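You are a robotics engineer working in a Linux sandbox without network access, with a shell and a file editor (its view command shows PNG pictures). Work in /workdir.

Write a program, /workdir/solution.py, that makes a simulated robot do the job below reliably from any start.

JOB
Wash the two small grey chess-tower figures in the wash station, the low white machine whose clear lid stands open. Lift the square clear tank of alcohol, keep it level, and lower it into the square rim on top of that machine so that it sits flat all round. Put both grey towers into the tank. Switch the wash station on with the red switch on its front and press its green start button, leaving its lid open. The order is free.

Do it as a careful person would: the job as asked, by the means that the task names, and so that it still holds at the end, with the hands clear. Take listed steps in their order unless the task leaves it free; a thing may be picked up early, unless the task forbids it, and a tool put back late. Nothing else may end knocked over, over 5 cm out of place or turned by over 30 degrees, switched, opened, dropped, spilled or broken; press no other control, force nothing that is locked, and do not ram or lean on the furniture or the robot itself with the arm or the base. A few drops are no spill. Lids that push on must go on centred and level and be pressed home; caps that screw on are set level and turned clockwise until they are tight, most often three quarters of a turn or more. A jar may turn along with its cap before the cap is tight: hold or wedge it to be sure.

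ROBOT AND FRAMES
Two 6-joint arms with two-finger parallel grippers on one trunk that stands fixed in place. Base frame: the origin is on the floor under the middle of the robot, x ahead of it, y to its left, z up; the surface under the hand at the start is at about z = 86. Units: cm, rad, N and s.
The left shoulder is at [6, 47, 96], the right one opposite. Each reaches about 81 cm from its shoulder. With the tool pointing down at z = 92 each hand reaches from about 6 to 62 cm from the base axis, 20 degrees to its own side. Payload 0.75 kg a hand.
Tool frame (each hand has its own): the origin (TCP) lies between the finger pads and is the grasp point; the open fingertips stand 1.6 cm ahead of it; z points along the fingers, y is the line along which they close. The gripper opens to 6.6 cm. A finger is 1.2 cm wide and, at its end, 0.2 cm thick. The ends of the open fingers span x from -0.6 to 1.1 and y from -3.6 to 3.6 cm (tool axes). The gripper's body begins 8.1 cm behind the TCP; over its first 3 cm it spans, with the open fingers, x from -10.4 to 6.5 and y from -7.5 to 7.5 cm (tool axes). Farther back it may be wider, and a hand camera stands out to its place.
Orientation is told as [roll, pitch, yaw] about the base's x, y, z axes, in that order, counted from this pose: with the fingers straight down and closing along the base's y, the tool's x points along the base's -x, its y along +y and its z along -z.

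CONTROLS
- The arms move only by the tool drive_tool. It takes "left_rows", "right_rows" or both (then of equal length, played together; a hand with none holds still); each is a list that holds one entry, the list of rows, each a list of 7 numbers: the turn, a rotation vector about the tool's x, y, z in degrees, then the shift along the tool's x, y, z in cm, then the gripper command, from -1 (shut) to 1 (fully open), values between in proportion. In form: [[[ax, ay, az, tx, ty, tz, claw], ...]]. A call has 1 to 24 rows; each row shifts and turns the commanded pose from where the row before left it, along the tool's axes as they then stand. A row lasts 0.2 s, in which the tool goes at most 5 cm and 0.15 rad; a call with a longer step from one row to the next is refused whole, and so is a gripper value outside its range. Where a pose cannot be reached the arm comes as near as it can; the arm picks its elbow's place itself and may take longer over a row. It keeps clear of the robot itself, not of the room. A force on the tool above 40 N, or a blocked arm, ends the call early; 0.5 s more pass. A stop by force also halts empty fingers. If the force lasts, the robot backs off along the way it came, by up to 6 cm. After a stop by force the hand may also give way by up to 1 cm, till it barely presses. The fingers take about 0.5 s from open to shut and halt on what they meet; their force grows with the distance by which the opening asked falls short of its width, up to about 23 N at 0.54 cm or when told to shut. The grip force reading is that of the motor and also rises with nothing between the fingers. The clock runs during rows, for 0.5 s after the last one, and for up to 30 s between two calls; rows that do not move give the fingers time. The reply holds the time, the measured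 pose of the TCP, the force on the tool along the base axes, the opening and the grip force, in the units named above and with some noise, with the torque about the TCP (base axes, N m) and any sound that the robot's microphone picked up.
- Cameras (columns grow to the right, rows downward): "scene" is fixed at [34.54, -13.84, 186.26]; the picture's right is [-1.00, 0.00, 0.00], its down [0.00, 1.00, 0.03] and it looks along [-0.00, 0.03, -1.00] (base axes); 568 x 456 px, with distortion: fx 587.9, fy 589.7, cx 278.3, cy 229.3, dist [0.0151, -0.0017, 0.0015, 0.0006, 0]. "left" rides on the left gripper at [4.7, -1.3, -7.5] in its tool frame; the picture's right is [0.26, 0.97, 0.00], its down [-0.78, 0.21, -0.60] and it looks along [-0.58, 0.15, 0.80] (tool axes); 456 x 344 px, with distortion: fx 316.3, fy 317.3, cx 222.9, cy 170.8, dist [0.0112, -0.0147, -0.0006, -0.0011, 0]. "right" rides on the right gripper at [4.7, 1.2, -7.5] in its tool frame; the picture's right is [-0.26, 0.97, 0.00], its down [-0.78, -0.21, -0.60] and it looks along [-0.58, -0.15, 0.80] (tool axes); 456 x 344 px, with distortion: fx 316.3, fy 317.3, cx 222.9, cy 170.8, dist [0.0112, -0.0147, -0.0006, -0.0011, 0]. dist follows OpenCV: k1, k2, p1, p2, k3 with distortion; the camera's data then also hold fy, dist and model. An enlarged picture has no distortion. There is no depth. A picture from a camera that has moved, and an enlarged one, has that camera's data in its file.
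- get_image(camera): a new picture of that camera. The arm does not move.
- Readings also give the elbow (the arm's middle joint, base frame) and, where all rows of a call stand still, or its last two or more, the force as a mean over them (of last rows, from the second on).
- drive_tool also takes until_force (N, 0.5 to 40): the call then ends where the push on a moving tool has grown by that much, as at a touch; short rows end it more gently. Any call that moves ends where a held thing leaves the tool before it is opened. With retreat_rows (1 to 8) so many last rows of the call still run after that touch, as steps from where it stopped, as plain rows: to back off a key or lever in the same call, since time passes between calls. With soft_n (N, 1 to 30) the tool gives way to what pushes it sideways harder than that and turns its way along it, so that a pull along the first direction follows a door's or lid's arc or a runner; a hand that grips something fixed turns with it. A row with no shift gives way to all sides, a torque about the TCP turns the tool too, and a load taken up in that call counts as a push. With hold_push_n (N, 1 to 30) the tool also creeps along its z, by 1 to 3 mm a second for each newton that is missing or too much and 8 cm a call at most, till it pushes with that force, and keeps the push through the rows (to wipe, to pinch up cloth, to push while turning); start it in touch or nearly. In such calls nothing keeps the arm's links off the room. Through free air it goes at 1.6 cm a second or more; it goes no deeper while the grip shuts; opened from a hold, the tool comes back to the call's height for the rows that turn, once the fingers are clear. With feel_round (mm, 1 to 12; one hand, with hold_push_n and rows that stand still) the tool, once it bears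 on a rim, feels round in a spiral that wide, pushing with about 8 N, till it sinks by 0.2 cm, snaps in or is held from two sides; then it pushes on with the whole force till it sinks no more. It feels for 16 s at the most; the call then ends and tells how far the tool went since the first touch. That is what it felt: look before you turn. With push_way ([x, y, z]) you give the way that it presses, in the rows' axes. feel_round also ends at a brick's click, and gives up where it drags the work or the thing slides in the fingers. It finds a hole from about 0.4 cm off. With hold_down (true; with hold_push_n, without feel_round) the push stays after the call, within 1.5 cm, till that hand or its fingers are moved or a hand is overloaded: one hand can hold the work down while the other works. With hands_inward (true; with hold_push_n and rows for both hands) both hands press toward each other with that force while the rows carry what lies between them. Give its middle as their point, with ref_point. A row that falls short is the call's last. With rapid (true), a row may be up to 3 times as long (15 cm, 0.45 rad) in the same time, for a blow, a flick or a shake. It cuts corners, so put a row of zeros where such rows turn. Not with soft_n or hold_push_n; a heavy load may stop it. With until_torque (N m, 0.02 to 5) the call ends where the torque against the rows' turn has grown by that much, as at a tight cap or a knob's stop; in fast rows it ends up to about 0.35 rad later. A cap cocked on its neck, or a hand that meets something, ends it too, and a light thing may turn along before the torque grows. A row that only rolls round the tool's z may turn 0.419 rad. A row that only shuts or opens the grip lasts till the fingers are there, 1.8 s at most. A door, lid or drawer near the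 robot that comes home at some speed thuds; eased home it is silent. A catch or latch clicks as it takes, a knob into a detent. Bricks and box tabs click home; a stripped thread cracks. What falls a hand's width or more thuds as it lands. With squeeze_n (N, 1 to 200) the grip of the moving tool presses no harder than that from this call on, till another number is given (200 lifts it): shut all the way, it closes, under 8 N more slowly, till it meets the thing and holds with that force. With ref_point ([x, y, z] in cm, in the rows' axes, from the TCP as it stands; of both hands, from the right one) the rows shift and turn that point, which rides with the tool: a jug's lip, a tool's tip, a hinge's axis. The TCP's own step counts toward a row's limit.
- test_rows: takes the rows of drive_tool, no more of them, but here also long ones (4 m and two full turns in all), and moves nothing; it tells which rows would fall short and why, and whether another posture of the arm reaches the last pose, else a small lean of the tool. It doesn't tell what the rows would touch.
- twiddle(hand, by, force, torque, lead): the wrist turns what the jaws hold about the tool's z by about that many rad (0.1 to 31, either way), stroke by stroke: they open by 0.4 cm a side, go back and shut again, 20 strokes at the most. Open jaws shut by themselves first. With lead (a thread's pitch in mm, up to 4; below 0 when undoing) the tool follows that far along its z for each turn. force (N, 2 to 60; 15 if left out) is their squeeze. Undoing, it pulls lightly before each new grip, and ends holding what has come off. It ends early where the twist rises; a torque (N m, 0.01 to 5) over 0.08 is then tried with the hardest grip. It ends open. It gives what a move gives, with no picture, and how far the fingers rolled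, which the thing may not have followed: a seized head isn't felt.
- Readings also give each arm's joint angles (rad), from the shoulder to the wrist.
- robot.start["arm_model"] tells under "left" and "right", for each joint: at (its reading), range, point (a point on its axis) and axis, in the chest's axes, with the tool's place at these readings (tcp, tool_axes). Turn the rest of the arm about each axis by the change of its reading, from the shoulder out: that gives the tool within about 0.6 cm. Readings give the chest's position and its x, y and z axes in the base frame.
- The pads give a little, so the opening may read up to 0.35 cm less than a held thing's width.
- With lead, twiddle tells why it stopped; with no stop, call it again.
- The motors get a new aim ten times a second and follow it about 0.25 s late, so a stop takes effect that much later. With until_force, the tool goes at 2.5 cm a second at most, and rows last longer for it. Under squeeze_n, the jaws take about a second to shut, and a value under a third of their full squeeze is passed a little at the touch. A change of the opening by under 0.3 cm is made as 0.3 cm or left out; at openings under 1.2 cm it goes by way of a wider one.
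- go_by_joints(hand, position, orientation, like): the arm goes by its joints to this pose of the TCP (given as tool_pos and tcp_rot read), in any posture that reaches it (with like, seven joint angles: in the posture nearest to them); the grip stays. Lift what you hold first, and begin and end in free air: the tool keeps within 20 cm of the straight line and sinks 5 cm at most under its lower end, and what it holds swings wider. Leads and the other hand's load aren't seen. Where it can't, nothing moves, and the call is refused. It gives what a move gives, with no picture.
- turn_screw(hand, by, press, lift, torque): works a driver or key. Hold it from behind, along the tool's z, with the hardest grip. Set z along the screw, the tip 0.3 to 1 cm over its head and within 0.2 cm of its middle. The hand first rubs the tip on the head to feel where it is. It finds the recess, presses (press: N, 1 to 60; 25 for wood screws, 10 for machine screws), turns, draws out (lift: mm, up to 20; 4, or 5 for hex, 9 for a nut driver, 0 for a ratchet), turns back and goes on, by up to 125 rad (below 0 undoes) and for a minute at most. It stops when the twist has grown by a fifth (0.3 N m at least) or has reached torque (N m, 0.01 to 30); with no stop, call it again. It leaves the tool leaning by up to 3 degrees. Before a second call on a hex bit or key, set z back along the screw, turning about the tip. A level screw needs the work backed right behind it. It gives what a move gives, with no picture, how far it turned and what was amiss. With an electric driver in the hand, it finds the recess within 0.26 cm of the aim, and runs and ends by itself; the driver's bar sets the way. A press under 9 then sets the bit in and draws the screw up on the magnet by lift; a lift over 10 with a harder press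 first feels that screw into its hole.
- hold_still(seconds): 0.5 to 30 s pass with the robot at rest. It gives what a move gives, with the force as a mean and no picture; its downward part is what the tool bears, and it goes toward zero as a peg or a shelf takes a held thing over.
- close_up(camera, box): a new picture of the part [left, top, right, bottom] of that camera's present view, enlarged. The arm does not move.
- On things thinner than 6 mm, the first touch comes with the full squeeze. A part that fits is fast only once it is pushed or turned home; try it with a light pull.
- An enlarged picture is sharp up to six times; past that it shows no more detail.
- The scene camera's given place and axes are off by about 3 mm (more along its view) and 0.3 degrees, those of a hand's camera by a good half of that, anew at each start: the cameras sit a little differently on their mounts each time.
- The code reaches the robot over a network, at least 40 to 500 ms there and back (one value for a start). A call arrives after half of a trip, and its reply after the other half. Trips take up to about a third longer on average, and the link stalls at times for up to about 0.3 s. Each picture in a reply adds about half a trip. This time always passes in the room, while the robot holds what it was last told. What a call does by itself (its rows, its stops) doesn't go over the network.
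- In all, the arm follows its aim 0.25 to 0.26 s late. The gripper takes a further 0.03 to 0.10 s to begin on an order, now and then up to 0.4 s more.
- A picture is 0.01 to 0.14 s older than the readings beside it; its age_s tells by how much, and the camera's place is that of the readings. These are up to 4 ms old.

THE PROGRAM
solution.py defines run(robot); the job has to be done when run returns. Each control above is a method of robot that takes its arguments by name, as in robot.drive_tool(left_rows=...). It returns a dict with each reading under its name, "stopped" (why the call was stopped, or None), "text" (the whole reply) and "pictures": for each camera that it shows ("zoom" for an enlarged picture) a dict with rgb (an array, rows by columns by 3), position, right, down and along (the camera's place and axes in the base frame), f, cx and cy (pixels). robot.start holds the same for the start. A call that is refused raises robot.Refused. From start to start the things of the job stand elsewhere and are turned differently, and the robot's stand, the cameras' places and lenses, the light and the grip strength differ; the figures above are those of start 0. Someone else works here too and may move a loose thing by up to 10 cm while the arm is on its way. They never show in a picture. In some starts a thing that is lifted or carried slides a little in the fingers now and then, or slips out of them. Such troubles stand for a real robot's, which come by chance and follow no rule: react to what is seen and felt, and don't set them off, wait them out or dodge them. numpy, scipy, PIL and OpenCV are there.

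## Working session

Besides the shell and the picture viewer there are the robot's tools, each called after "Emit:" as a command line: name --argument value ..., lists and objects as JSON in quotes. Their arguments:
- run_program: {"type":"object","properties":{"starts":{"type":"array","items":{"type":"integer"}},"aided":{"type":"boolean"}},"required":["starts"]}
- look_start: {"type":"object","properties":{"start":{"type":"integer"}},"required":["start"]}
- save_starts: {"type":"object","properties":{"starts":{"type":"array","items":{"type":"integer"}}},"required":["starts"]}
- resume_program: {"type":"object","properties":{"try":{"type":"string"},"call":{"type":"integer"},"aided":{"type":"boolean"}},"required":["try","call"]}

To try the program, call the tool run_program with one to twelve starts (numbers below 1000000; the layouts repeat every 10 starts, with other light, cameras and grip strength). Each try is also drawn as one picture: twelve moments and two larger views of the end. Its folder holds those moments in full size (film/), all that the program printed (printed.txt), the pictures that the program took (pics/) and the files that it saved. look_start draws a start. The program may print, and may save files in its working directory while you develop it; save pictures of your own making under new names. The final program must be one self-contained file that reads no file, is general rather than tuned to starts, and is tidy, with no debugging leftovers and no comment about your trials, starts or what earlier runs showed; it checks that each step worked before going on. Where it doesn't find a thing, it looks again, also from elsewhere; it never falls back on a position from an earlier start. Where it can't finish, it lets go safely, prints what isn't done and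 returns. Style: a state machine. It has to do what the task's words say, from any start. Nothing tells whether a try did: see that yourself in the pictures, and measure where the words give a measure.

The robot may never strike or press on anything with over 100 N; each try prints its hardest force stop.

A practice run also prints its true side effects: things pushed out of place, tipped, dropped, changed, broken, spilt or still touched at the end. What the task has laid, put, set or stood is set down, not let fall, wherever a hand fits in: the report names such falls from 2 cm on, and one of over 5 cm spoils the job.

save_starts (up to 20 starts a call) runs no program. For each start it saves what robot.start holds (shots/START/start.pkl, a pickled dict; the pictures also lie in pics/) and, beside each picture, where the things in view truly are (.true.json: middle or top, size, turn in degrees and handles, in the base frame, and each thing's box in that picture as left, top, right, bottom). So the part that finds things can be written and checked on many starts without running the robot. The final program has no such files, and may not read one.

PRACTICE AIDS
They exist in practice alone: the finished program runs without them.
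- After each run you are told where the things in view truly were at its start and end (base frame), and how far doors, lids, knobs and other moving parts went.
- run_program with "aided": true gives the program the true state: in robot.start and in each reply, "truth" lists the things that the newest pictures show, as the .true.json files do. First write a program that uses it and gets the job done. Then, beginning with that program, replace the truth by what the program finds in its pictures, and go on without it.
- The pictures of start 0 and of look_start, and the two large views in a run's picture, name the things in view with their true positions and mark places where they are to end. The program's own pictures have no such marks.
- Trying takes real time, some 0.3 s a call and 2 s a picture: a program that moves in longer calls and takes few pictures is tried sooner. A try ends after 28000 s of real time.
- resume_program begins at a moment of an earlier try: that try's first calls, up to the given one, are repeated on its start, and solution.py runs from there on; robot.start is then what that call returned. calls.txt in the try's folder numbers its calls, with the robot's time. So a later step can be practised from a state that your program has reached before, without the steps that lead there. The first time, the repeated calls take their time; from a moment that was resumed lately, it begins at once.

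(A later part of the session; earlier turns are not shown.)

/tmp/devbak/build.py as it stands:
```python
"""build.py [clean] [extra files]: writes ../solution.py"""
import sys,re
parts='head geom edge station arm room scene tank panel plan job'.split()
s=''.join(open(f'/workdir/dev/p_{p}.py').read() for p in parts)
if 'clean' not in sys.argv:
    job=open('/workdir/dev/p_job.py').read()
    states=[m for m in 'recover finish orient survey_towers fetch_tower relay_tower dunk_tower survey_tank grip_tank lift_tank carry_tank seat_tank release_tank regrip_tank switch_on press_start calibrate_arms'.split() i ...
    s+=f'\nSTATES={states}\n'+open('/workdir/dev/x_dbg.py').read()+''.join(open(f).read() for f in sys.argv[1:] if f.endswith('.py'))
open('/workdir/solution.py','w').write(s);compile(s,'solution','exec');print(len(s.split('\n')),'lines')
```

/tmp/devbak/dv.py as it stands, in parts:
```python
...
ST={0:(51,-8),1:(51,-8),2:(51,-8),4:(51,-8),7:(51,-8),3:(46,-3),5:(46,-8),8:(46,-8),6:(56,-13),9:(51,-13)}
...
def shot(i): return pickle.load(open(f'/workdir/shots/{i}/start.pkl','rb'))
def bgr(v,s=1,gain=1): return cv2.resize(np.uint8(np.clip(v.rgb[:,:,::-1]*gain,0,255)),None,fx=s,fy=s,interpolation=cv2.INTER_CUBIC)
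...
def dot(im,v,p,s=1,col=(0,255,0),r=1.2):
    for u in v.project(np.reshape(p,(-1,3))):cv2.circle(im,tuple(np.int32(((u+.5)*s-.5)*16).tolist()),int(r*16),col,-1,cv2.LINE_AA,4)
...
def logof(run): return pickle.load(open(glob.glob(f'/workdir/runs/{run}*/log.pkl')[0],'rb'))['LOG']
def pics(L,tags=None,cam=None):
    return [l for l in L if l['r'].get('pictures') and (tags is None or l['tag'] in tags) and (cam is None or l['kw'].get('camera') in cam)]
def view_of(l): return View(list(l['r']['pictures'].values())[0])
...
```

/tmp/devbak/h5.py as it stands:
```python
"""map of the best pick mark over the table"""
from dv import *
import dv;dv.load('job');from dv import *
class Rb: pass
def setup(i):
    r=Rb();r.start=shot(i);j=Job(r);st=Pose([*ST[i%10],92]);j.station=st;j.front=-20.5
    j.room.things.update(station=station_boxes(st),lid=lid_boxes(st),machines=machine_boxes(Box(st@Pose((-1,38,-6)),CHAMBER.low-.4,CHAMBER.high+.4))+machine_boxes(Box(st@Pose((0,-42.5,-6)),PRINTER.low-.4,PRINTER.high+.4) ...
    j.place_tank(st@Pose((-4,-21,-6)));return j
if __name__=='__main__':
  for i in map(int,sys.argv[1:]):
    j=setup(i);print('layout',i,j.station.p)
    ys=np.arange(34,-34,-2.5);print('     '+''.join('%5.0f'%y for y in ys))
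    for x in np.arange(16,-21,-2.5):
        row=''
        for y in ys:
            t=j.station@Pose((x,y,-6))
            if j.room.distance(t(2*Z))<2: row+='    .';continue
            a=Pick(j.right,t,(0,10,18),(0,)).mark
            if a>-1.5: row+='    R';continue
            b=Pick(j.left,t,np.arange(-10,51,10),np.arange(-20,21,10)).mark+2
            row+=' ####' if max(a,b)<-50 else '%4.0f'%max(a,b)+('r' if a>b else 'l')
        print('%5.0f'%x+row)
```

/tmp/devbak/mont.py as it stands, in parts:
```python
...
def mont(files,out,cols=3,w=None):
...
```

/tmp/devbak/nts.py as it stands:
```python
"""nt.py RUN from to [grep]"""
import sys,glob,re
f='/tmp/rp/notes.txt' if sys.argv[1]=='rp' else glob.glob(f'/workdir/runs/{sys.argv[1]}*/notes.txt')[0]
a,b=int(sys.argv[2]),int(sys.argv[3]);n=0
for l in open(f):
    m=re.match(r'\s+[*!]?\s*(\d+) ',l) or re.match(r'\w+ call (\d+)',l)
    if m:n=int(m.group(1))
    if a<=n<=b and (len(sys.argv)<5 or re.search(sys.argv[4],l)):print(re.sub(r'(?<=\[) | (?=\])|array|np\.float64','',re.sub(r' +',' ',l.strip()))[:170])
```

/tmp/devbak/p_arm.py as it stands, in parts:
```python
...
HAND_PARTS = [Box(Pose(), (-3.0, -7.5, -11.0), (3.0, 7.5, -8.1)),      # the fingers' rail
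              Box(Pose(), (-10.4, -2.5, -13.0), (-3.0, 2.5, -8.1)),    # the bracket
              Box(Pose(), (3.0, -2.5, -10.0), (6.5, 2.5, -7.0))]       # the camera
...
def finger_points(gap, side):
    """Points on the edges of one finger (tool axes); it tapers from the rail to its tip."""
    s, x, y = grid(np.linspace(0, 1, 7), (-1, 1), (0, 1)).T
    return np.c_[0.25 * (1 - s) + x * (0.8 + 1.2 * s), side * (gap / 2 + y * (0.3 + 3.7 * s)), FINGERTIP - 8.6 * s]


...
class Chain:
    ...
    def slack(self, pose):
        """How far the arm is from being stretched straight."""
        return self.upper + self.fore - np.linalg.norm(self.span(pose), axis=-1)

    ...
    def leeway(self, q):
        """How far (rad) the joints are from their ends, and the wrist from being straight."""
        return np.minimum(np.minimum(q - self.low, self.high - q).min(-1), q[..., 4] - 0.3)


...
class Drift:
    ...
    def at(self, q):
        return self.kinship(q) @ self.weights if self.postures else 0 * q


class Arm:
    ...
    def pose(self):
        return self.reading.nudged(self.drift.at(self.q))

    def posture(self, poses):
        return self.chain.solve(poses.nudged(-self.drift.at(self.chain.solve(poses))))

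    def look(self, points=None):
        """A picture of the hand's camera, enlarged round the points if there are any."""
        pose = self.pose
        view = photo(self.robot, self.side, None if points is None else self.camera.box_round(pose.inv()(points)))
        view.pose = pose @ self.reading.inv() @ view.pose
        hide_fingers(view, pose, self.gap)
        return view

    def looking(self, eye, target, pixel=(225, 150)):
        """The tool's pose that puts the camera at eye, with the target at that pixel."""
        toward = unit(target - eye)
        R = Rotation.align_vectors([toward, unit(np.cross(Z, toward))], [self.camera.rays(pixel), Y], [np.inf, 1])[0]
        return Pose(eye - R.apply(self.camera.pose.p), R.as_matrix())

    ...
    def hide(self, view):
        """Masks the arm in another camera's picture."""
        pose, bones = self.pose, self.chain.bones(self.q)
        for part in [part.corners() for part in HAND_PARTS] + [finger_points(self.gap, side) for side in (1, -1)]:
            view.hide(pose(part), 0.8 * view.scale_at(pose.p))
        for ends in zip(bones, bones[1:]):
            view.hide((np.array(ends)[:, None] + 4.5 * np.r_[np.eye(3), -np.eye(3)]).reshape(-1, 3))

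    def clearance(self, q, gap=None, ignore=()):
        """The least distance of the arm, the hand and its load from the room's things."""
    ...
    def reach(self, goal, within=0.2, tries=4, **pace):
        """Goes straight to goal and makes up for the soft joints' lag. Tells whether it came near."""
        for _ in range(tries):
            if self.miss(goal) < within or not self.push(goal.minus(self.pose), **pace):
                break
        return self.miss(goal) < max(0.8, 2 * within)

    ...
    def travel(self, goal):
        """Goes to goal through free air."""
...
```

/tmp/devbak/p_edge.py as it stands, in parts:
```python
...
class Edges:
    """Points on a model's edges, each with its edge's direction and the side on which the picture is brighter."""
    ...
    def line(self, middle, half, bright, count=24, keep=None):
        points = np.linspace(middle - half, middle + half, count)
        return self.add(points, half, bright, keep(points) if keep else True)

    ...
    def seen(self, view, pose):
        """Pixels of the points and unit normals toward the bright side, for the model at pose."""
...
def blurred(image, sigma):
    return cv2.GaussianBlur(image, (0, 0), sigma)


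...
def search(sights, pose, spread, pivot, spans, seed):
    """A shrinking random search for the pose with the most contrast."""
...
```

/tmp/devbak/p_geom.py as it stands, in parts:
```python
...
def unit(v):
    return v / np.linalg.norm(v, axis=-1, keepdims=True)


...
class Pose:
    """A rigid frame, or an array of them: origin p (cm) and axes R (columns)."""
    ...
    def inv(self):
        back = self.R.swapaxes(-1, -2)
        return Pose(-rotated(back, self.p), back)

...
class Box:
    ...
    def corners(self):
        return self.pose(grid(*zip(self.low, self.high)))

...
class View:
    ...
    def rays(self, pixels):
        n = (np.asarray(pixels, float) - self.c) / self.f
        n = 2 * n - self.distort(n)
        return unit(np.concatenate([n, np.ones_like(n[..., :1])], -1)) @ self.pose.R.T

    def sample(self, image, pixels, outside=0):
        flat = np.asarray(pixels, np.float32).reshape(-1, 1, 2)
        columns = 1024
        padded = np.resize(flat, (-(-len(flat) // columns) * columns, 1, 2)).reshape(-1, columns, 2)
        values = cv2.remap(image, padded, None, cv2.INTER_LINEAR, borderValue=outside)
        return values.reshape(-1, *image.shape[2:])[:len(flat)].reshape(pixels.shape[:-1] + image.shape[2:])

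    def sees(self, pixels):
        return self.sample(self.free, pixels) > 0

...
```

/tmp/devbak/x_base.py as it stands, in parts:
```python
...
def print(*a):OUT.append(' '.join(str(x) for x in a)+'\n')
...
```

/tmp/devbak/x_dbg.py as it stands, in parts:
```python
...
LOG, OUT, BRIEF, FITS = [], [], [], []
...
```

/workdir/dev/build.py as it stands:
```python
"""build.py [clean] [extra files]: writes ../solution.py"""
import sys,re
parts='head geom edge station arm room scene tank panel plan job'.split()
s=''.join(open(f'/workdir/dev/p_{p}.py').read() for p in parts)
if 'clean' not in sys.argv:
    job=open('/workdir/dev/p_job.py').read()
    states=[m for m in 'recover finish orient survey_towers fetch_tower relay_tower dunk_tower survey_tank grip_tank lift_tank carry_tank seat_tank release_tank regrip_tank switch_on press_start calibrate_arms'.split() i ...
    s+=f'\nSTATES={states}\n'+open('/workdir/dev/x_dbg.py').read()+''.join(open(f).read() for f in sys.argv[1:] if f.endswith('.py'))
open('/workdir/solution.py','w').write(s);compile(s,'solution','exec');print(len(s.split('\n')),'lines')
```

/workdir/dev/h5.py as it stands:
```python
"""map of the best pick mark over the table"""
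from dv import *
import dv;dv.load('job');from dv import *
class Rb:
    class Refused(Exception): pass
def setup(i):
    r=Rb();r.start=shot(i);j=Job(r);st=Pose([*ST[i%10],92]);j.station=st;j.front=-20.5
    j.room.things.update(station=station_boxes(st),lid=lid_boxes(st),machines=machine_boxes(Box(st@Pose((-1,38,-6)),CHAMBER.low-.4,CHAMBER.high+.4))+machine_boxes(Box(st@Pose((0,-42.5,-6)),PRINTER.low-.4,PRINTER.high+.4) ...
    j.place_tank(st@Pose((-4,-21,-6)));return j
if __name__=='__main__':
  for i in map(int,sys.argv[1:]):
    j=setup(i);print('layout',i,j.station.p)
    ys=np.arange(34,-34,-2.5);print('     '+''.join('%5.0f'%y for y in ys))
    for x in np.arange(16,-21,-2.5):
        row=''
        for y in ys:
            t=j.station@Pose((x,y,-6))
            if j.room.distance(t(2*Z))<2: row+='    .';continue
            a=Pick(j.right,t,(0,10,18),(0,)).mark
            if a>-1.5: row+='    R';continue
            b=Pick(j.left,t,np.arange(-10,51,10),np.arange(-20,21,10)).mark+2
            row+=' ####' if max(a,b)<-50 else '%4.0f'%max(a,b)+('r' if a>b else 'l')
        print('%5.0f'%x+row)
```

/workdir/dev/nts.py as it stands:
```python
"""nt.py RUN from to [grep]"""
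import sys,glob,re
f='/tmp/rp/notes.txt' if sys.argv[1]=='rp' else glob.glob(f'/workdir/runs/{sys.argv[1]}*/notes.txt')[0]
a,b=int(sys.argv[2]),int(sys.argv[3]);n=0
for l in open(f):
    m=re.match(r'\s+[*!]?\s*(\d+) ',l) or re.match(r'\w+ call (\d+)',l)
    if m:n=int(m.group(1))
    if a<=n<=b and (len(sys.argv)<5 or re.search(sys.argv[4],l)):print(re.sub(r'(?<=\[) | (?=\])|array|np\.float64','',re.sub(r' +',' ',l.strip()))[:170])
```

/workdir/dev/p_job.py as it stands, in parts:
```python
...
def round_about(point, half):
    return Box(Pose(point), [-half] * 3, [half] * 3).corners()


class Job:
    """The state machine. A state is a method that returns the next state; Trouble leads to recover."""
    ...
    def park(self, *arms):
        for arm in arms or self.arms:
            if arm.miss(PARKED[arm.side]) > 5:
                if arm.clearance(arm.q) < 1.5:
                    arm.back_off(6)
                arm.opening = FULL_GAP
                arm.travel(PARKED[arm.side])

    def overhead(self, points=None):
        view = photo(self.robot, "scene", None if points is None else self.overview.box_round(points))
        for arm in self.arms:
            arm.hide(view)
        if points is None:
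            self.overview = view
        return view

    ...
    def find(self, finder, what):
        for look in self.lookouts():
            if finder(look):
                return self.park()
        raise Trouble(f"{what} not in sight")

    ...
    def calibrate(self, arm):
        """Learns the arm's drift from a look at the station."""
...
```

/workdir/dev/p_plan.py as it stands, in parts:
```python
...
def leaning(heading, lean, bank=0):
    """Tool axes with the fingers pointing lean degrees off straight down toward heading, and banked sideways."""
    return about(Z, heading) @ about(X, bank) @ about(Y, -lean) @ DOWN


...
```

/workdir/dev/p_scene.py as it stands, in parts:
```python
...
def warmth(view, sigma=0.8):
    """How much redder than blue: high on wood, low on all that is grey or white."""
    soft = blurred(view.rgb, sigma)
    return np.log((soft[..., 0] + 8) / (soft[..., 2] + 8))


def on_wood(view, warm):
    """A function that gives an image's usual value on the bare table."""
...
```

View /workdir/dev/m.png

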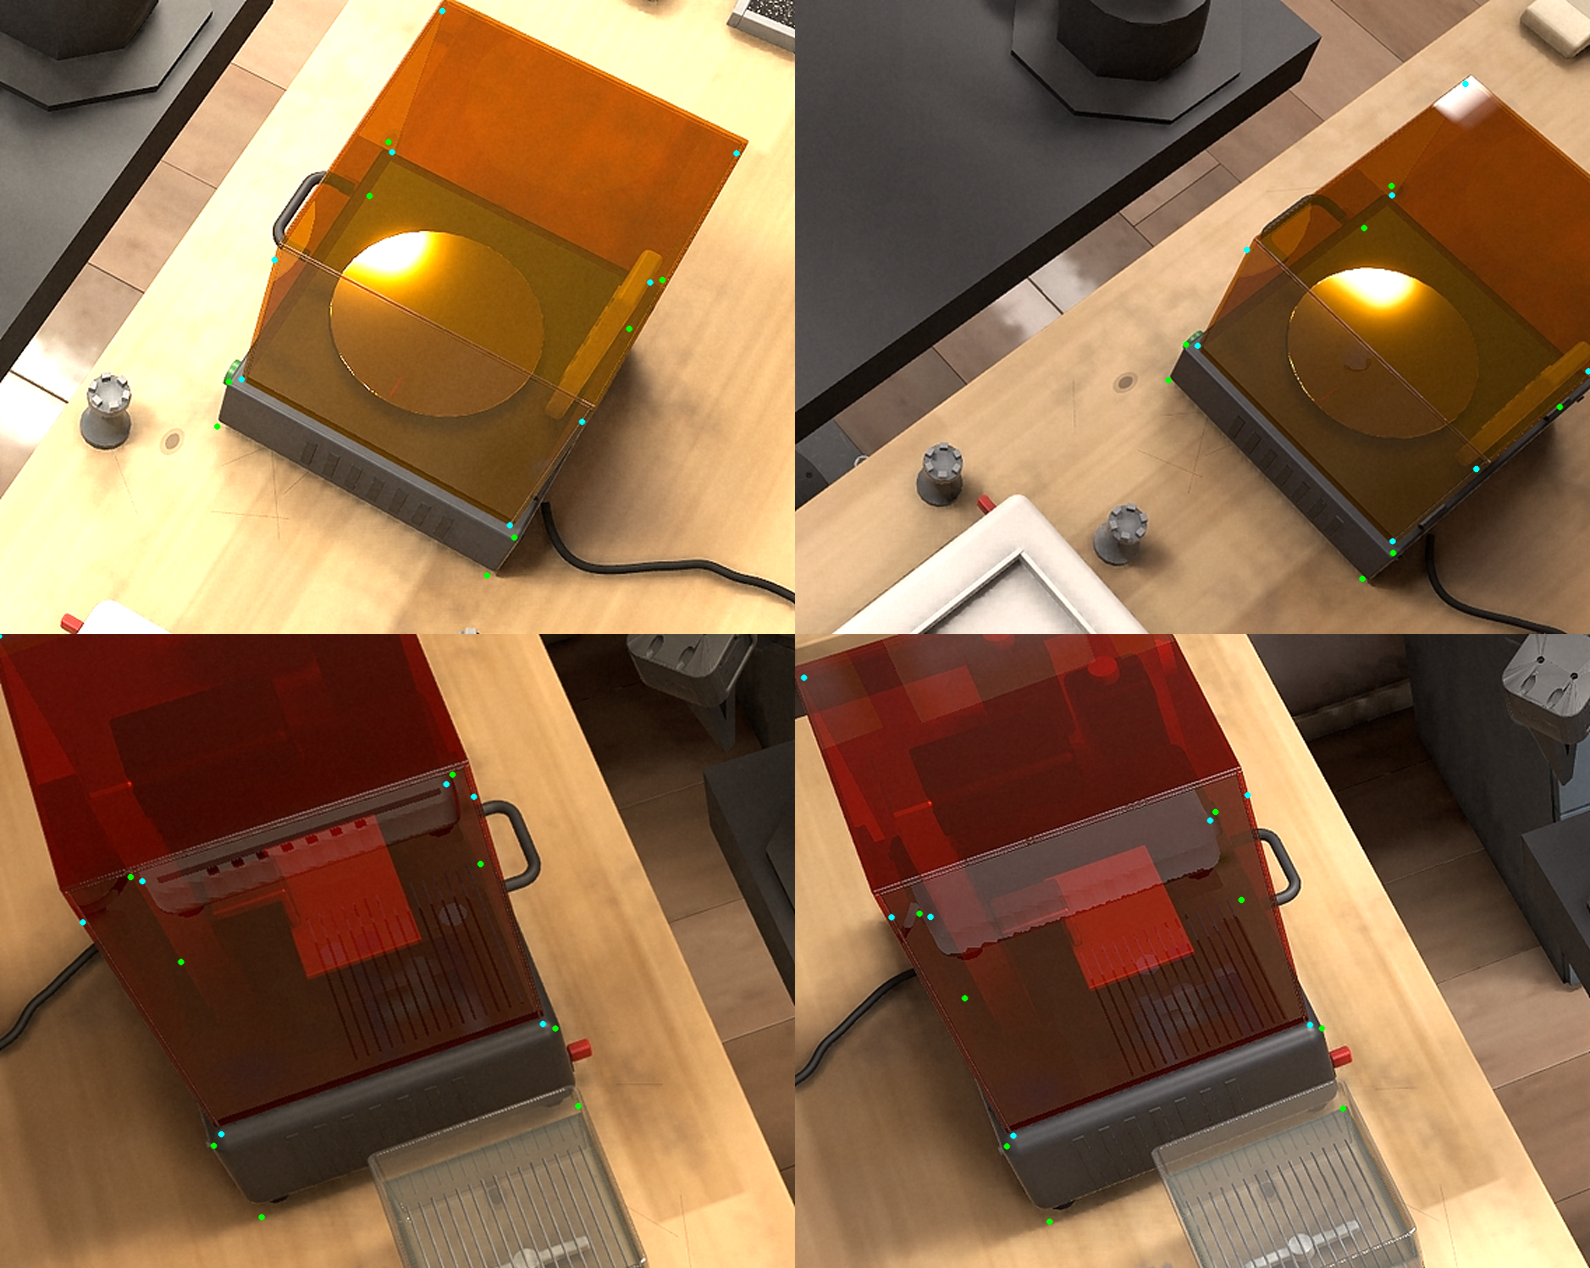

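```bash
cd /workdir/dev; cat > l6.py <<'E'
"""lid sizes, from the colour outline in all saved scene views"""
from h5 import *
from scipy.optimize import minimize
V=[]
for i in list(range(20))+list(range(100,160)):
    r=Rb();r.start=shot(i);j=Job(r);v=j.overview
    for a in j.arms:a.hide(v)
    wood = on_wood(v, warmth(v, 1.5))
    R,G,B = (level - wood(level) for level in np.log(blurred(v.rgb, .7) + 8).transpose(2, 0, 1))
    V.append((v,Pose([*ST[i%10],92]),blurred(np.clip((G-B)/.8,0,1),1.),blurred(np.clip((R-G)/.7,0,1),1.)))
def score(x,c,k,z0):
    x0,x1,y0,y1,h=x;tot=0;n=0
    for v,st,*im in V:
        P=st@Pose(c);E=Edges()
        E.line(np.array([x0,(y0+y1)/2,h]),Y*9,X).line(np.array([x1,(y0+y1)/2,h]),Y*9,-X).line(np.array([(x0+x1)/2,y0,h]),X*8,Y).line(np.array([(x0+x1)/2,y1,h]),X*8,-Y)
        eye=P.inv()(v.pose.p)
        keep=np.repeat([eye[0]>x0,eye[0]<x1,eye[1]>y0,eye[1]<y1],24)
        for xx in (x0,x1):
            for yy in (y0,y1):
                fx=(eye[0]<x0) if xx==x0 else (eye[0]>x1);fy=(eye[1]<y0) if yy==y0 else (eye[1]>y1)
                E.line(np.array([xx,yy,(z0+h)/2+1]),Z*((h-z0)/2-2),-np.array([xx,yy,0]),12);keep=np.r_[keep,np.full(12,fx!=fy)]
        px,nn=E.seen(v,P);a,b=px+1.2*nn,px-1.2*nn;ok=keep&v.sees(a)&v.sees(b)
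        tot+=(v.sample(im[k],a)-v.sample(im[k],b))[ok].sum()
    return -tot
for c,k,z0,x in (((-1,38,-6),0,6.4,(-9.6,9.6,-10.4,10.4,21.4)),((0,-42.5,-6),1,9.4,(-10,10,-10,10,32))):
    x=np.array(x);r=minimize(score,x,args=(c,k,z0),method='Nelder-Mead',options=dict(initial_simplex=x+np.r_[np.zeros((1,5)),np.eye(5)*.4],xatol=.03,fatol=1,maxfev=200));print(r.x,r.fun,score(x,c,k,z0))
E
python l6.py
```

```text
[ -9.56   9.72 -10.18   9.74  21.78] -995.8697509765625 -905.83203
[-10.31  10.4   -8.81   9.39  31.6 ] -573.5106811523438 -436.45102
```

```bash
cd /workdir/dev; sed -i '/^for c,k,z0,x in/,$d' l6.py; cat >> l6.py <<'E'
for c,k,z0,x in (((-1,38,-6),0,6.4,(9.6,10.2,21.4)),((0,-42.5,-6),1,9.4,(10.2,9.6,31))):
    x=np.array(x);r=minimize(lambda p:score((-p[0],p[0],-p[1],p[1],p[2]),c,k,z0),x,method='Nelder-Mead',options=dict(initial_simplex=x+np.r_[np.zeros((1,3)),np.eye(3)*.4],xatol=.03,fatol=1,maxfev=200));print(r.x,r.fun)
# inner top corners picked by eye in the zooms (pixels of the 1.4x sheet)
for i,k,c,pts in ((148,0,(-1,38,-6),[(280,245),(595,405)]),(153,0,(-1,38,-6),[(1255-795,237),(1490-795,457)]),(123,1,(0,-42.5,-6),[(468,761-634),(62,891-634)]),(140,1,(0,-42.5,-6),[(1241-795,767-634),(873-795,893-634)])):
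    L=logof(f'029_start{i}');S=Pose(*[l for l in L if 'meta' in l][0]['meta']['station']);v=view_of([l for l in pics(L) if 'box' in l['kw']][k]);P=(S@Pose(c)).inv()
    for h in ((21,22) if k==0 else (30,31,32)):
        d=v.rays((np.array(pts)+.5)/1.4-.5);q=v.pose.p+d*((86+h-v.pose.p[2])/d[:,2:]);print(i,h,P(q)[:,:2].ravel())
E
python l6.py
```

```text
[ 9.63 10.17 21.51] -963.5985717773438
[10.39  9.31 31.23] -565.6707153320312
148 21 [ -9.6  -10.05   9.73  -9.76]
148 22 [ -9.41 -10.71   9.68 -10.43]
153 21 [-9.65 -9.96  9.63 -9.81]
153 22 [ -9.39 -10.59   9.63 -10.45]
123 30 [-10.42   7.63  10.51   7.69]
123 31 [-10.35   8.54  10.31   8.6 ]
123 32 [-10.28   9.44  10.1    9.5 ]
140 30 [-10.39   7.78  10.45   7.86]
140 31 [-10.24   8.82  10.33   8.89]
140 32 [-10.08   9.85  10.21   9.92]
```

```bash
cd /workdir/dev
cat > l7.py <<'E'

def main(robot):
    j = Job(robot)
    j.find(j.find_furniture, 'station')
    st = j.station
    for arm in j.arms:
        j.calibrate(arm); j.park(arm)
    a, b = j.left, j.right
    P = Pose((52, -2, 104), leaning(-30, 55, 0))
    a.travel(P); a.reach(P, .3)
    bones = a.chain.bones(a.q)
    def meta(v): LOG[-1]['meta'] = dict(cam=(v.pose.p, v.pose.R), q=a.q, pose=(a.pose.p, a.pose.R), err=a.drift.at(a.q), gap=a.gap)
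    for k in (8, 15, 20):
        meta(j.overhead(round_about(bones[k], 12)))
    mid = bones[13]
    b.travel(b.looking(np.array([8., -8, 108]), mid, (225, 120)))
    meta(b.look())
    meta(b.look(round_about(mid, 9)))
    b.travel(b.looking(np.array([18., -22, 104]), bones[19], (225, 120)))
    meta(b.look())
    j.park(b); j.park(a)
E
python build.py l7.py; cat > /tmp/t.py <<'E'
import sys;sys.path.insert(0,'/workdir/dev')
from h5 import *
j=setup(8);a,b=j.arms
P = Pose((52, -2, 104), leaning(-30, 55, 0));q=a.posture(P);bones=a.chain.bones(q);print(a.chain.slack(P),a.chain.leeway(q),a.clearance(q),q);print(bones[[5,8,13,16,20]])
for P in (b.looking(np.array([8., -8, 108]), bones[13], (225, 120)),b.looking(np.array([18., -22, 104]), bones[19], (225, 120))):
    q=b.posture(P);print(P.p,P.R[:,2],b.chain.slack(P),b.chain.leeway(q),b.clearance(q),q)
E
python /tmp/t.py
```

```text
1914 lines
5.285527106639215 0.35209269171514573 1.2850166170231816 [ 0.91  0.6   1.04 -0.53  0.65  0.66]
[[ 19.42  29.79 117.44]
 [ 23.1   25.06 117.04]
 [ 32.31  13.26 116.06]
 [ 37.83   6.18 115.47]
 [ 43.49   2.92 110.89]]
[ 14.62  -2.58 111.03] [ 0.66  0.71 -0.22] 24.364338119279452 0.5696506867628643 6.210000000000005 [ 1.72 -0.11  2.06 -1.59  0.87  1.84]
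[ 23.97 -15.84 106.95] [ 0.58  0.78 -0.23] 37.643197650363916 0.014555785572728575 6.210000000000005 [ 1.18 -0.53  2.56 -2.31  0.31  2.36]
```

```bash
cd /workdir/dev; sed -i 's/\[18., -22, 104\]), bones\[19\]/[12., -14, 112]), bones[17]/' l7.py; python build.py l7.py
```

```text
1914 lines
```

Emit:
run_program --starts '[8]' --aided true

```text
start 8: the program ran to its end; ended at 46 s after 25 calls; force stops 0; side effects: none; picture: runs/030_start8/film.png
truly, at the start (base frame, cm): wash tank middle [42.0, -29.0, 91.0], turned -180.0 degrees; wash station tank seat top [46.0, -8.0, 92.0], turned -90.0 degrees; sticky tower figure middle [28.2, 15.0, 88.6], turned 74.0 degrees; washed tower figure middle [56.3, 11.5, 88.6], turned 119.0 degrees; wash station power switch middle [34.4, 0.4, 89.1], slid to 0.0 (shut 0.0, open 1.4); wash station start button middle [34.8, -15.9, 89.1], slid to -0.0 (shut 0.0, open 0.3); uv chamber lid middle [44.8, 30.0, 101.7], turned to -0.0 degrees (shut 0.0, open 92.0); uv chamber power switch middle [33.6, 38.9, 89.1], slid to 0.0 (shut 0.0, open 1.4); resin printer power switch middle [34.1, -42.1, 89.1], slid to 0.0 (shut 0.0, open 1.4); wash station middle [46.0, -8.0, 89.6], turned -90.0 degrees; resin printer lid middle [45.9, -50.5, 108.3], turned to -0.0 degrees (shut 0.0, open 92.0); uv chamber middle [45.0, 30.0, 96.0], turned -90.0 degrees; uv chamber start button middle [34.1, 21.6, 89.1], slid to -0.0 (shut 0.0, open 0.3); model car body middle [31.0, 75.0, 88.0], turned -90.0 degrees; wash station lid middle [63.8, -8.0, 102.9], turned to 92.0 degrees (shut 0.0, open 92.0); model car body middle [42.0, 75.0, 88.0], turned -90.0 degrees
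truly, at the end (base frame, cm): wash tank middle [42.0, -29.0, 91.0], turned -180.0 degrees; wash station tank seat top [46.0, -8.0, 92.0], turned -90.0 degrees; sticky tower figure middle [28.2, 15.0, 88.6], turned 74.0 degrees; washed tower figure middle [56.3, 11.5, 88.6], turned 119.0 degrees; wash station power switch middle [34.4, 0.4, 89.1], slid to 0.0 (shut 0.0, open 1.4); wash station start button middle [34.8, -15.9, 89.1], slid to -0.0 (shut 0.0, open 0.3); uv chamber lid middle [44.8, 30.0, 101.7], turned to -0.0 degrees (shut 0.0, open 92.0); resin printer power switch middle [34.1, -42.1, 89.1], slid to 0.0 (shut 0.0, open 1.4); resin printer lid middle [45.9, -50.5, 108.3], turned to -0.0 degrees (shut 0.0, open 92.0); uv chamber start button middle [34.1, 21.6, 89.1], slid to -0.0 (shut 0.0, open 0.3); uv chamber middle [45.0, 30.0, 96.0], turned -90.0 degrees; resin printer middle [46.0, -55.0, 101.0], turned -90.0 degrees; wash station middle [46.0, -8.0, 89.6], turned -90.0 degrees
truly, parts that move: wash station power switch slides from 0 (shut) to 14 (open) mm: 0 at the start, 0 to 0 on the way, 0 at the end; wash station start button slides from 0 (shut) to 3 (open) mm: -0 at the start, -0 to -0 on the way, -0 at the end; uv chamber lid turns from 0 (shut) to 92 (open) degrees: -0 at the start, -0 to -0 on the way, -0 at the end; uv chamber power switch slides from 0 (shut) to 14 (open) mm: 0 at the start, 0 to 0 on the way, 0 at the end; resin printer power switch slides from 0 (shut) to 14 (open) mm: 0 at the start, 0 to 0 on the way, 0 at the end; resin printer lid turns from 0 (shut) to 92 (open) degrees: -0 at the start, -0 to -0 on the way, -0 at the end; uv chamber start button slides from 0 (shut) to 3 (open) mm: -0 at the start, -0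 to -0 on the way, -0 at the end; wash station lid turns from 0 (shut) to 92 (open) degrees: 92 at the start, 92 to 92 on the way, 92 at the end
t 45.5 calls 25 pics 9 cpu 3
```

```bash
cd /workdir/dev; cat > l8.py <<'E'
from h5 import *
run=sorted(glob.glob('/workdir/runs/*_start8'))[-1].split('/')[-1];print(run)
j=setup(8);a=j.left;ims=[]
for l in logof(run):
    if 'meta' not in l: continue
    m=l['meta'];v=view_of(l);v.pose=Pose(*m['cam']);v.rgb=255*(v.rgb/255)**.6;s=1.4 if v.size[0]<500 else 1.12;im=bgr(v,s,1)
    B=a.chain.bones(m['q'])+.7*m['err'][:3];dot(im,v,B,s,(0,255,0),2)
    for b,t in zip(B[6:],np.diff(B[5:],axis=0)):
        if np.linalg.norm(t)<.1:continue
        n=unit(np.cross(t,b-v.pose.p));dot(im,v,[b+3*n,b-3*n],s,(0,255,255),1.5)
    dot(im,v,Pose(*m['pose'])(np.vstack([p.corners() for p in HAND_PARTS]+[finger_points(m['gap'],1),finger_points(m['gap'],-1)])),s,(0,0,255),1.5)
    ims.append(im)
mont(ims,'m.png',3,638)
E
python l8.py
```

```text
030_start8
```

View /workdir/dev/m.png

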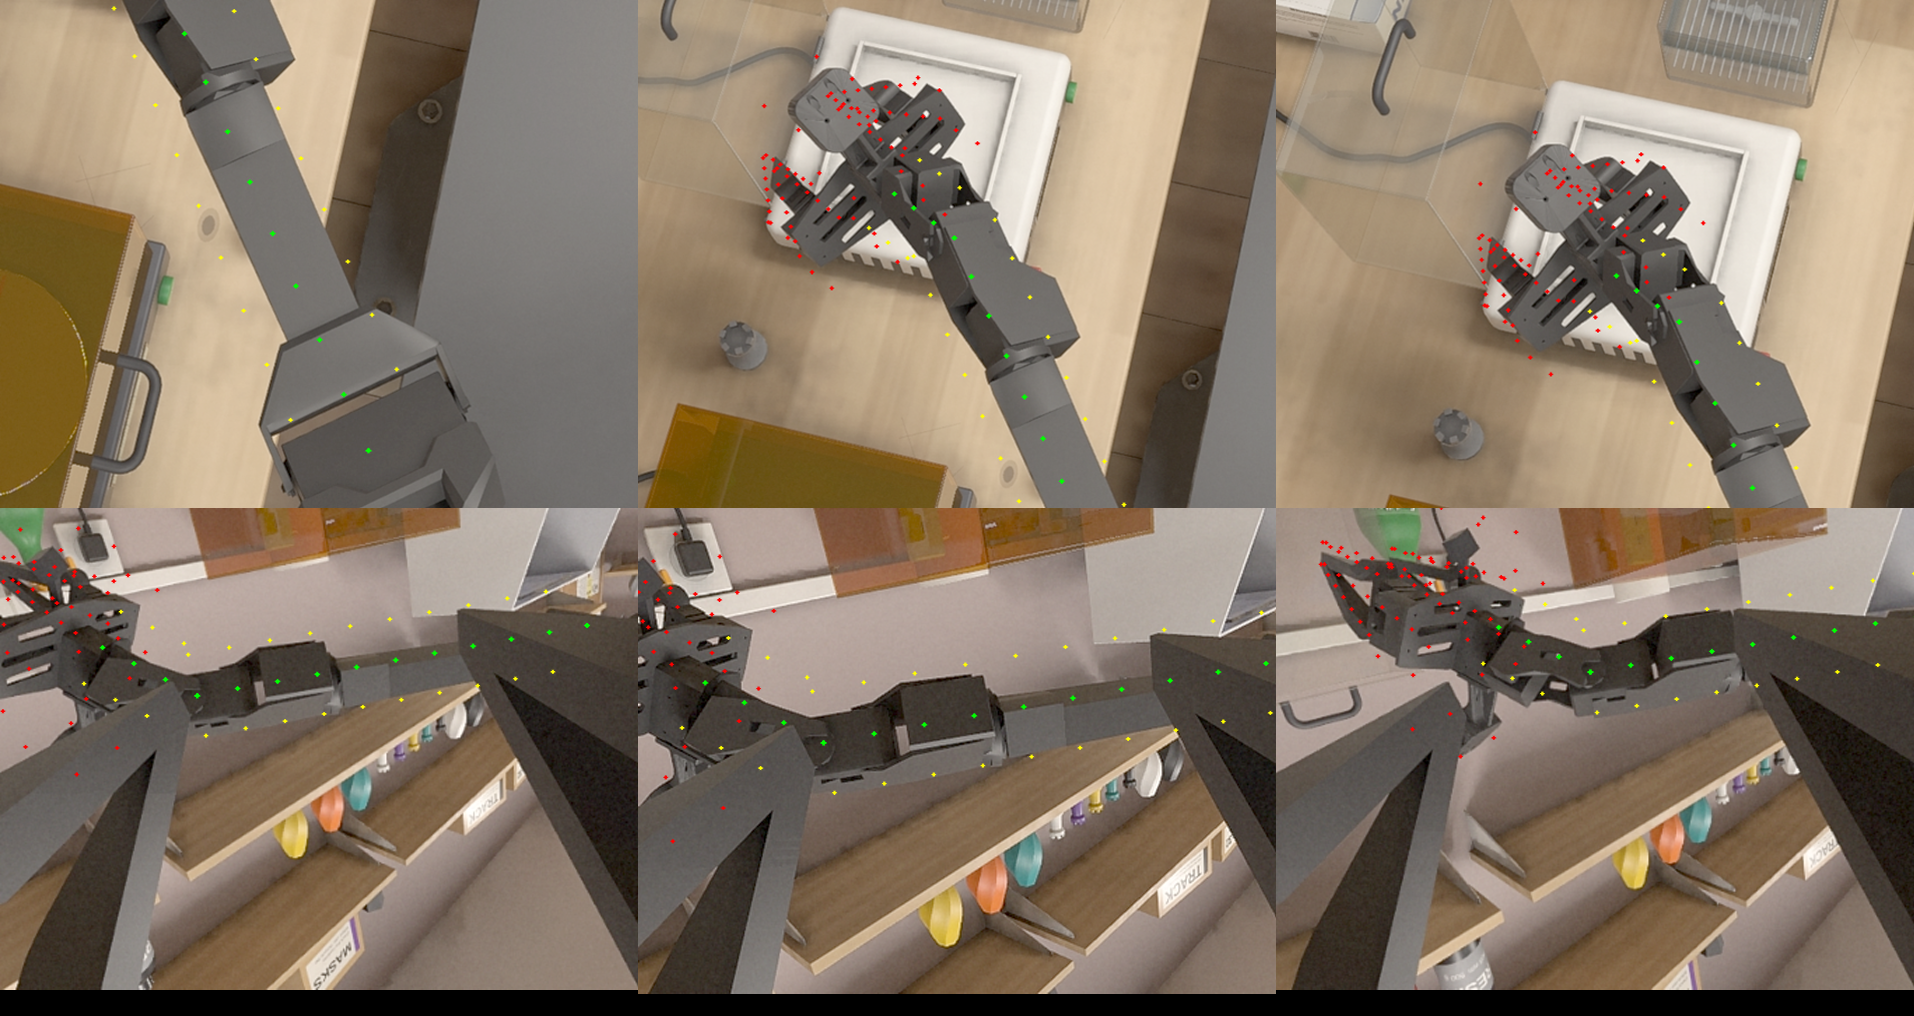

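```bash
cd /workdir/dev
python nts.py 025_start39 22 50 | cut -c1-200 | grep -v fit_ | head -30; grep -h '   !' ../runs/02[1-5]_*/notes.txt | grep -v click | sed 's/^ *! [0-9]* //; s/[0-9.]\+/N/g' | sort | uniq -c | sort -rn | head -12 | cut -c1-230
```

```text
22 l reach True at [47.97 2.25 94.06] miss [-0.07 -0.03 0.29] lag [-0.1 0.3 -1.3] F [-2.6, 2.6, -5.7] gap 6.6 slack 6 clear 1.2
* 23 washed tower figure ([60.1, 1.4, 88.6], 0, 0, None)
>>> fetch_tower: the tower is not where it was
recover call 23 t 40.4
24 l push True at [45.11 2.92 98.7] lag [0. 0.2 -1.8] F [13.9, -18.5, 1.2] gap 6.6 slack 7 clear 0.9
25 l travel at [19.68 35.98 112.07] lag [-0.3 -0. 0.1] F [4.3, -6.1, 7.5] gap 6.6 slack 23 clear 6.4
survey_towers call 25 t 47.9
in tank []
spots [([60.97, 1.02]), ([45.49, 10.06]), ([59.36, -37.48]), ([63.91, -20.49]), ([63.94, -7.49])]
fetch_tower call 30 t 47.9
pick right mark -147.9 lean 18.0 bank 0.0 heading 60
pick left mark -10.4 lean 60.0 bank -20.0 heading 81
32 l travel at [41.34 5.31 90.87] lag [-0. -0. -0.8] F [-9.7, 24.7, 1.2] gap 6.6 slack 4 clear 1.8
34 l reach True at [41.32 5.26 91.9] miss [0.05 0.06 -0.2] lag [-0. 0.1 -1.4] F [11.4, -27.6, -4.0] gap 6.6 slack 4 clear 1.9
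36 l reach True at [45.06 9.96 90.27] miss [0.13 0.03 0.06] lag [-0.1 0.1 -1.4] F [11.1, -22.7, -5.8] gap 5.41 slack 7 clear -0.3
37 l set_fingers at [45.13 9.99 90.47] lag [-0.1 0.1 -1.2] F [6.4, -14.3, 0.1] gap 2.41 slack 7 clear -0.7
38 l push True at [45.18 9.91 96.] lag [-0.1 0. -1.7] F [-1.2, 0.1, -7.9] gap 2.41 slack 6 clear 0.6
relay_tower call 38 t 70.4
39 l travel at [34.04 0.17 93.24] lag [0.1 0.1 -1.2] F [3.9, -17.0, -4.7] gap 2.38 slack 15 clear 2.2
40 l reach True at [33.92 0.06 94.33] miss [0.04 0.03 0.17] lag [0. 0. -1.4] F [4.2, -17.6, -5.0] gap 2.38 slack 15 clear 3.4
42 l reach True at [33.95 0.18 90.38] miss [0.02 -0.09 0.12] lag [-0.1 0.3 -0.9] F [-3.2, 14.4, 2.3] gap 2.38 slack 16 clear -0.6
43 l set_fingers at [33.97 0.16 90.41] lag [-0.1 0.2 -0.8] F [1.2, 1.3, 0.7] gap 5.38 slack 16 clear -0.5
44 l push True at [34.04 -0.25 95.77] lag [0. -0.1 -1.5] F [-0.3, 0.2, -8.2] gap 5.38 slack 15 clear 6.2
survey_towers call 44 t 81.5
45 l travel at [19.89 35.99 112.33] lag [-0.1 -0. 0.3] F [4.9, -6.6, 7.0] gap 6.57 slack 22 clear 6.4
* 46 sticky tower figure ([33.2, 0.7, 88.6], 0, 0, None)
in tank []
spots [([60.97, 1.02]), ([59.36, -37.48]), ([33.97, 0.59]), ([63.91, -20.49]), ([63.94, -7.49])]
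fetch_tower call 50 t 85.7
pick right mark -0.1 lean 10.0 bank 0.0 heading 70
     16 switch_on N None ['hardest press of base, trunk or arm so far: N N']
     13 press_start N None ['hardest press of base, trunk or arm so far: N N']
     12 seat_tank N stopped in row N (right hand): the force on the tool passed its limit at N N (the readings are from after the stop); the commanded pose is now the measured one ['stopped in row N (right hand): the force on the 
     12 grip_tank N None ['the right wrist leant on something, up to N N', 'hardest press of base, trunk or arm so far: N N']
      6 recover N None ['hardest press of base, trunk or arm so far: N N']
      4 recover N None ['the right wrist leant on something, up to N N', 'hardest press of base, trunk or arm so far: N N']
      4 grip_tank N stopped in row N (right hand): the arm was blocked; the commanded pose is now the measured one ['the right wrist leant on something, up to N N', 'stopped in row N (right hand): the arm was blocked; the commande
      3 survey_tank N None ['hardest press of base, trunk or arm so far: N N']
      3 grip_tank N stopped in row N (right hand): the arm was blocked (hand on something outside); the commanded pose is now the measured one ['the right wrist leant on something, up to N N', 'hardest press of base, trunk or arm 
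      2 regrip_tank N stopped in row N (right hand): the force on the tool passed its limit at N N (the readings are from after the stop); the commanded pose is now the measured one ['stopped in row N (right hand): the force on th
      2 recover N stopped in row N (right hand): the force on the tool passed its limit at N N (the readings are from after the stop); the commanded pose is now the measured one ['stopped in row N (right hand): the force on the to
      2 grip_tank N stopped in row N (right hand): the force on the tool passed its limit at N N (the readings are from after the stop); the commanded pose is now the measured one ['the right wrist leant on something, up to N N', 
```

```bash
cd /workdir/dev; cat > l9.py <<'E'
"""lag and clearance after each reach, by state, from the notes"""
import glob,re,numpy as np,collections
D=collections.defaultdict(list)
for f in sorted(glob.glob('/workdir/runs/02[1-5]_*/notes.txt')+glob.glob('/workdir/runs/019_*/notes.txt')):
    if '025_start35' in f or '025_start39' in f: continue
    tag='';k=0
    for l in open(f):
        m=re.match(r'(\w+) call \d+',l)
        if m: tag=m[1];k=0
        m=re.search(r' (l|r) (reach|travel|push) .*lag \[(.*?)\] F \[(.*?)\].*slack (\S+) clear (\S+)',l)
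        if m:
            lag=[float(x) for x in m[3].split()];F=np.linalg.norm([float(x) for x in m[4].split(',')])
            D[tag,m[1],m[2]].append((np.hypot(*lag[:2]),lag[2],F,float(m[5]),float(m[6])))
for k,v in sorted(D.items()):
    v=np.array(v);print('%-14s %s %-6s'%k,'n %3d'%len(v),'horiz max %.1f  z %.1f..%.1f  F max %.0f slack min %.0f clear min %.1f'%(v[:,0].max(),v[:,1].min(),v[:,1].max(),v[:,2].max(),v[:,3].min(),v[:,4].min()))
E
python l9.py
```

```text
dunk_tower     r push   n  54 horiz max 0.3  z -1.3..-0.4  F max 18 slack min 6 clear min 2.3
dunk_tower     r reach  n 162 horiz max 0.9  z -1.3..2.8  F max 24 slack min 6 clear min 1.0
dunk_tower     r travel n  54 horiz max 0.4  z -0.8..-0.1  F max 22 slack min 6 clear min 2.4
fetch_tower    l push   n  43 horiz max 0.4  z -2.8..-0.4  F max 11 slack min 3 clear min 0.6
fetch_tower    l reach  n  94 horiz max 0.5  z -2.2..0.2  F max 29 slack min 4 clear min -0.3
fetch_tower    l travel n  49 horiz max 0.5  z -1.1..0.1  F max 25 slack min 4 clear min 0.6
fetch_tower    r push   n  54 horiz max 0.4  z -1.7..-0.6  F max 34 slack min 1 clear min 1.3
fetch_tower    r reach  n 114 horiz max 0.4  z -1.9..0.1  F max 25 slack min 3 clear min 0.1
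fetch_tower    r travel n  60 horiz max 0.4  z -0.7..-0.0  F max 25 slack min 4 clear min 2.6
finish         r travel n  27 horiz max 0.5  z -0.5..0.4  F max 13 slack min 22 clear min 5.9
grip_tank      r reach  n  68 horiz max 0.5  z -0.9..0.7  F max 20 slack min 7 clear min 0.8
grip_tank      r travel n  34 horiz max 0.5  z -0.6..0.6  F max 20 slack min 7 clear min 1.9
lift_tank      r reach  n 124 horiz max 0.8  z -3.4..-0.6  F max 26 slack min 9 clear min 1.3
orient         l travel n  84 horiz max 0.4  z -0.8..0.5  F max 20 slack min 8 clear min 5.8
orient         r travel n  84 horiz max 0.4  z -0.5..0.5  F max 19 slack min 12 clear min 5.9
press_start    r push   n 217 horiz max 0.7  z -0.8..0.4  F max 21 slack min 20 clear min -0.9
press_start    r reach  n  81 horiz max 0.6  z -0.7..0.3  F max 18 slack min 21 clear min -0.7
press_start    r travel n  54 horiz max 0.5  z -0.6..0.3  F max 17 slack min 15 clear min 5.5
recover        l push   n   2 horiz max 0.3  z -1.6..-0.5  F max 24 slack min 11 clear min 1.5
recover        l travel n  17 horiz max 0.4  z -0.7..0.3  F max 13 slack min 22 clear min 6.0
recover        r push   n  41 horiz max 0.6  z -1.6..0.6  F max 27 slack min 8 clear min -1.5
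recover        r reach  n   7 horiz max 0.5  z -2.4..0.0  F max 27 slack min 8 clear min 0.4
recover        r travel n  18 horiz max 0.5  z -0.2..0.5  F max 12 slack min 22 clear min 6.0
regrip_tank    l travel n   4 horiz max 0.4  z -1.5..-0.3  F max 17 slack min 10 clear min 6.0
regrip_tank    r push   n   8 horiz max 0.4  z -4.5..0.7  F max 36 slack min 9 clear min -1.6
regrip_tank    r reach  n   8 horiz max 0.3  z -0.2..0.2  F max 19 slack min 8 clear min 0.4
regrip_tank    r travel n   4 horiz max 0.3  z -0.2..-0.0  F max 19 slack min 8 clear min 2.6
relay_tower    l push   n  42 horiz max 0.5  z -3.1..-0.6  F max 11 slack min 4 clear min 2.6
relay_tower    l reach  n  84 horiz max 0.5  z -3.1..0.7  F max 27 slack min 4 clear min -0.5
relay_tower    l travel n  42 horiz max 0.5  z -1.6..0.2  F max 27 slack min 4 clear min 2.1
release_tank   l travel n  28 horiz max 0.5  z -0.4..0.5  F max 14 slack min 22 clear min 6.0
release_tank   r push   n  54 horiz max 0.5  z -1.3..-0.1  F max 12 slack min 4 clear min 5.1
release_tank   r travel n  32 horiz max 0.6  z -0.2..0.4  F max 14 slack min 21 clear min 5.9
seat_tank      l travel n   1 horiz max 0.1  z -1.4..-1.4  F max 10 slack min 15 clear min 6.0
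seat_tank      r push   n  85 horiz max 2.8  z -4.3..1.6  F max 39 slack min 7 clear min -1.5
seat_tank      r reach  n 106 horiz max 3.5  z -5.3..0.4  F max 35 slack min 8 clear min -0.6
survey_tank    l travel n  34 horiz max 0.4  z -1.1..0.2  F max 20 slack min 8 clear min 5.9
survey_towers  l travel n  52 horiz max 0.4  z -0.1..0.3  F max 25 slack min 4 clear min 6.0
survey_towers  r travel n  64 horiz max 0.4  z -0.4..0.4  F max 21 slack min 6 clear min 5.9
switch_on      r push   n  28 horiz max 0.4  z -1.3..-0.1  F max 21 slack min 8 clear min 5.0
switch_on      r reach  n 224 horiz max 0.7  z -1.5..0.3  F max 35 slack min 6 clear min -0.8
switch_on      r travel n  89 horiz max 0.5  z -0.7..0.2  F max 23 slack min 6 clear min 5.2
```

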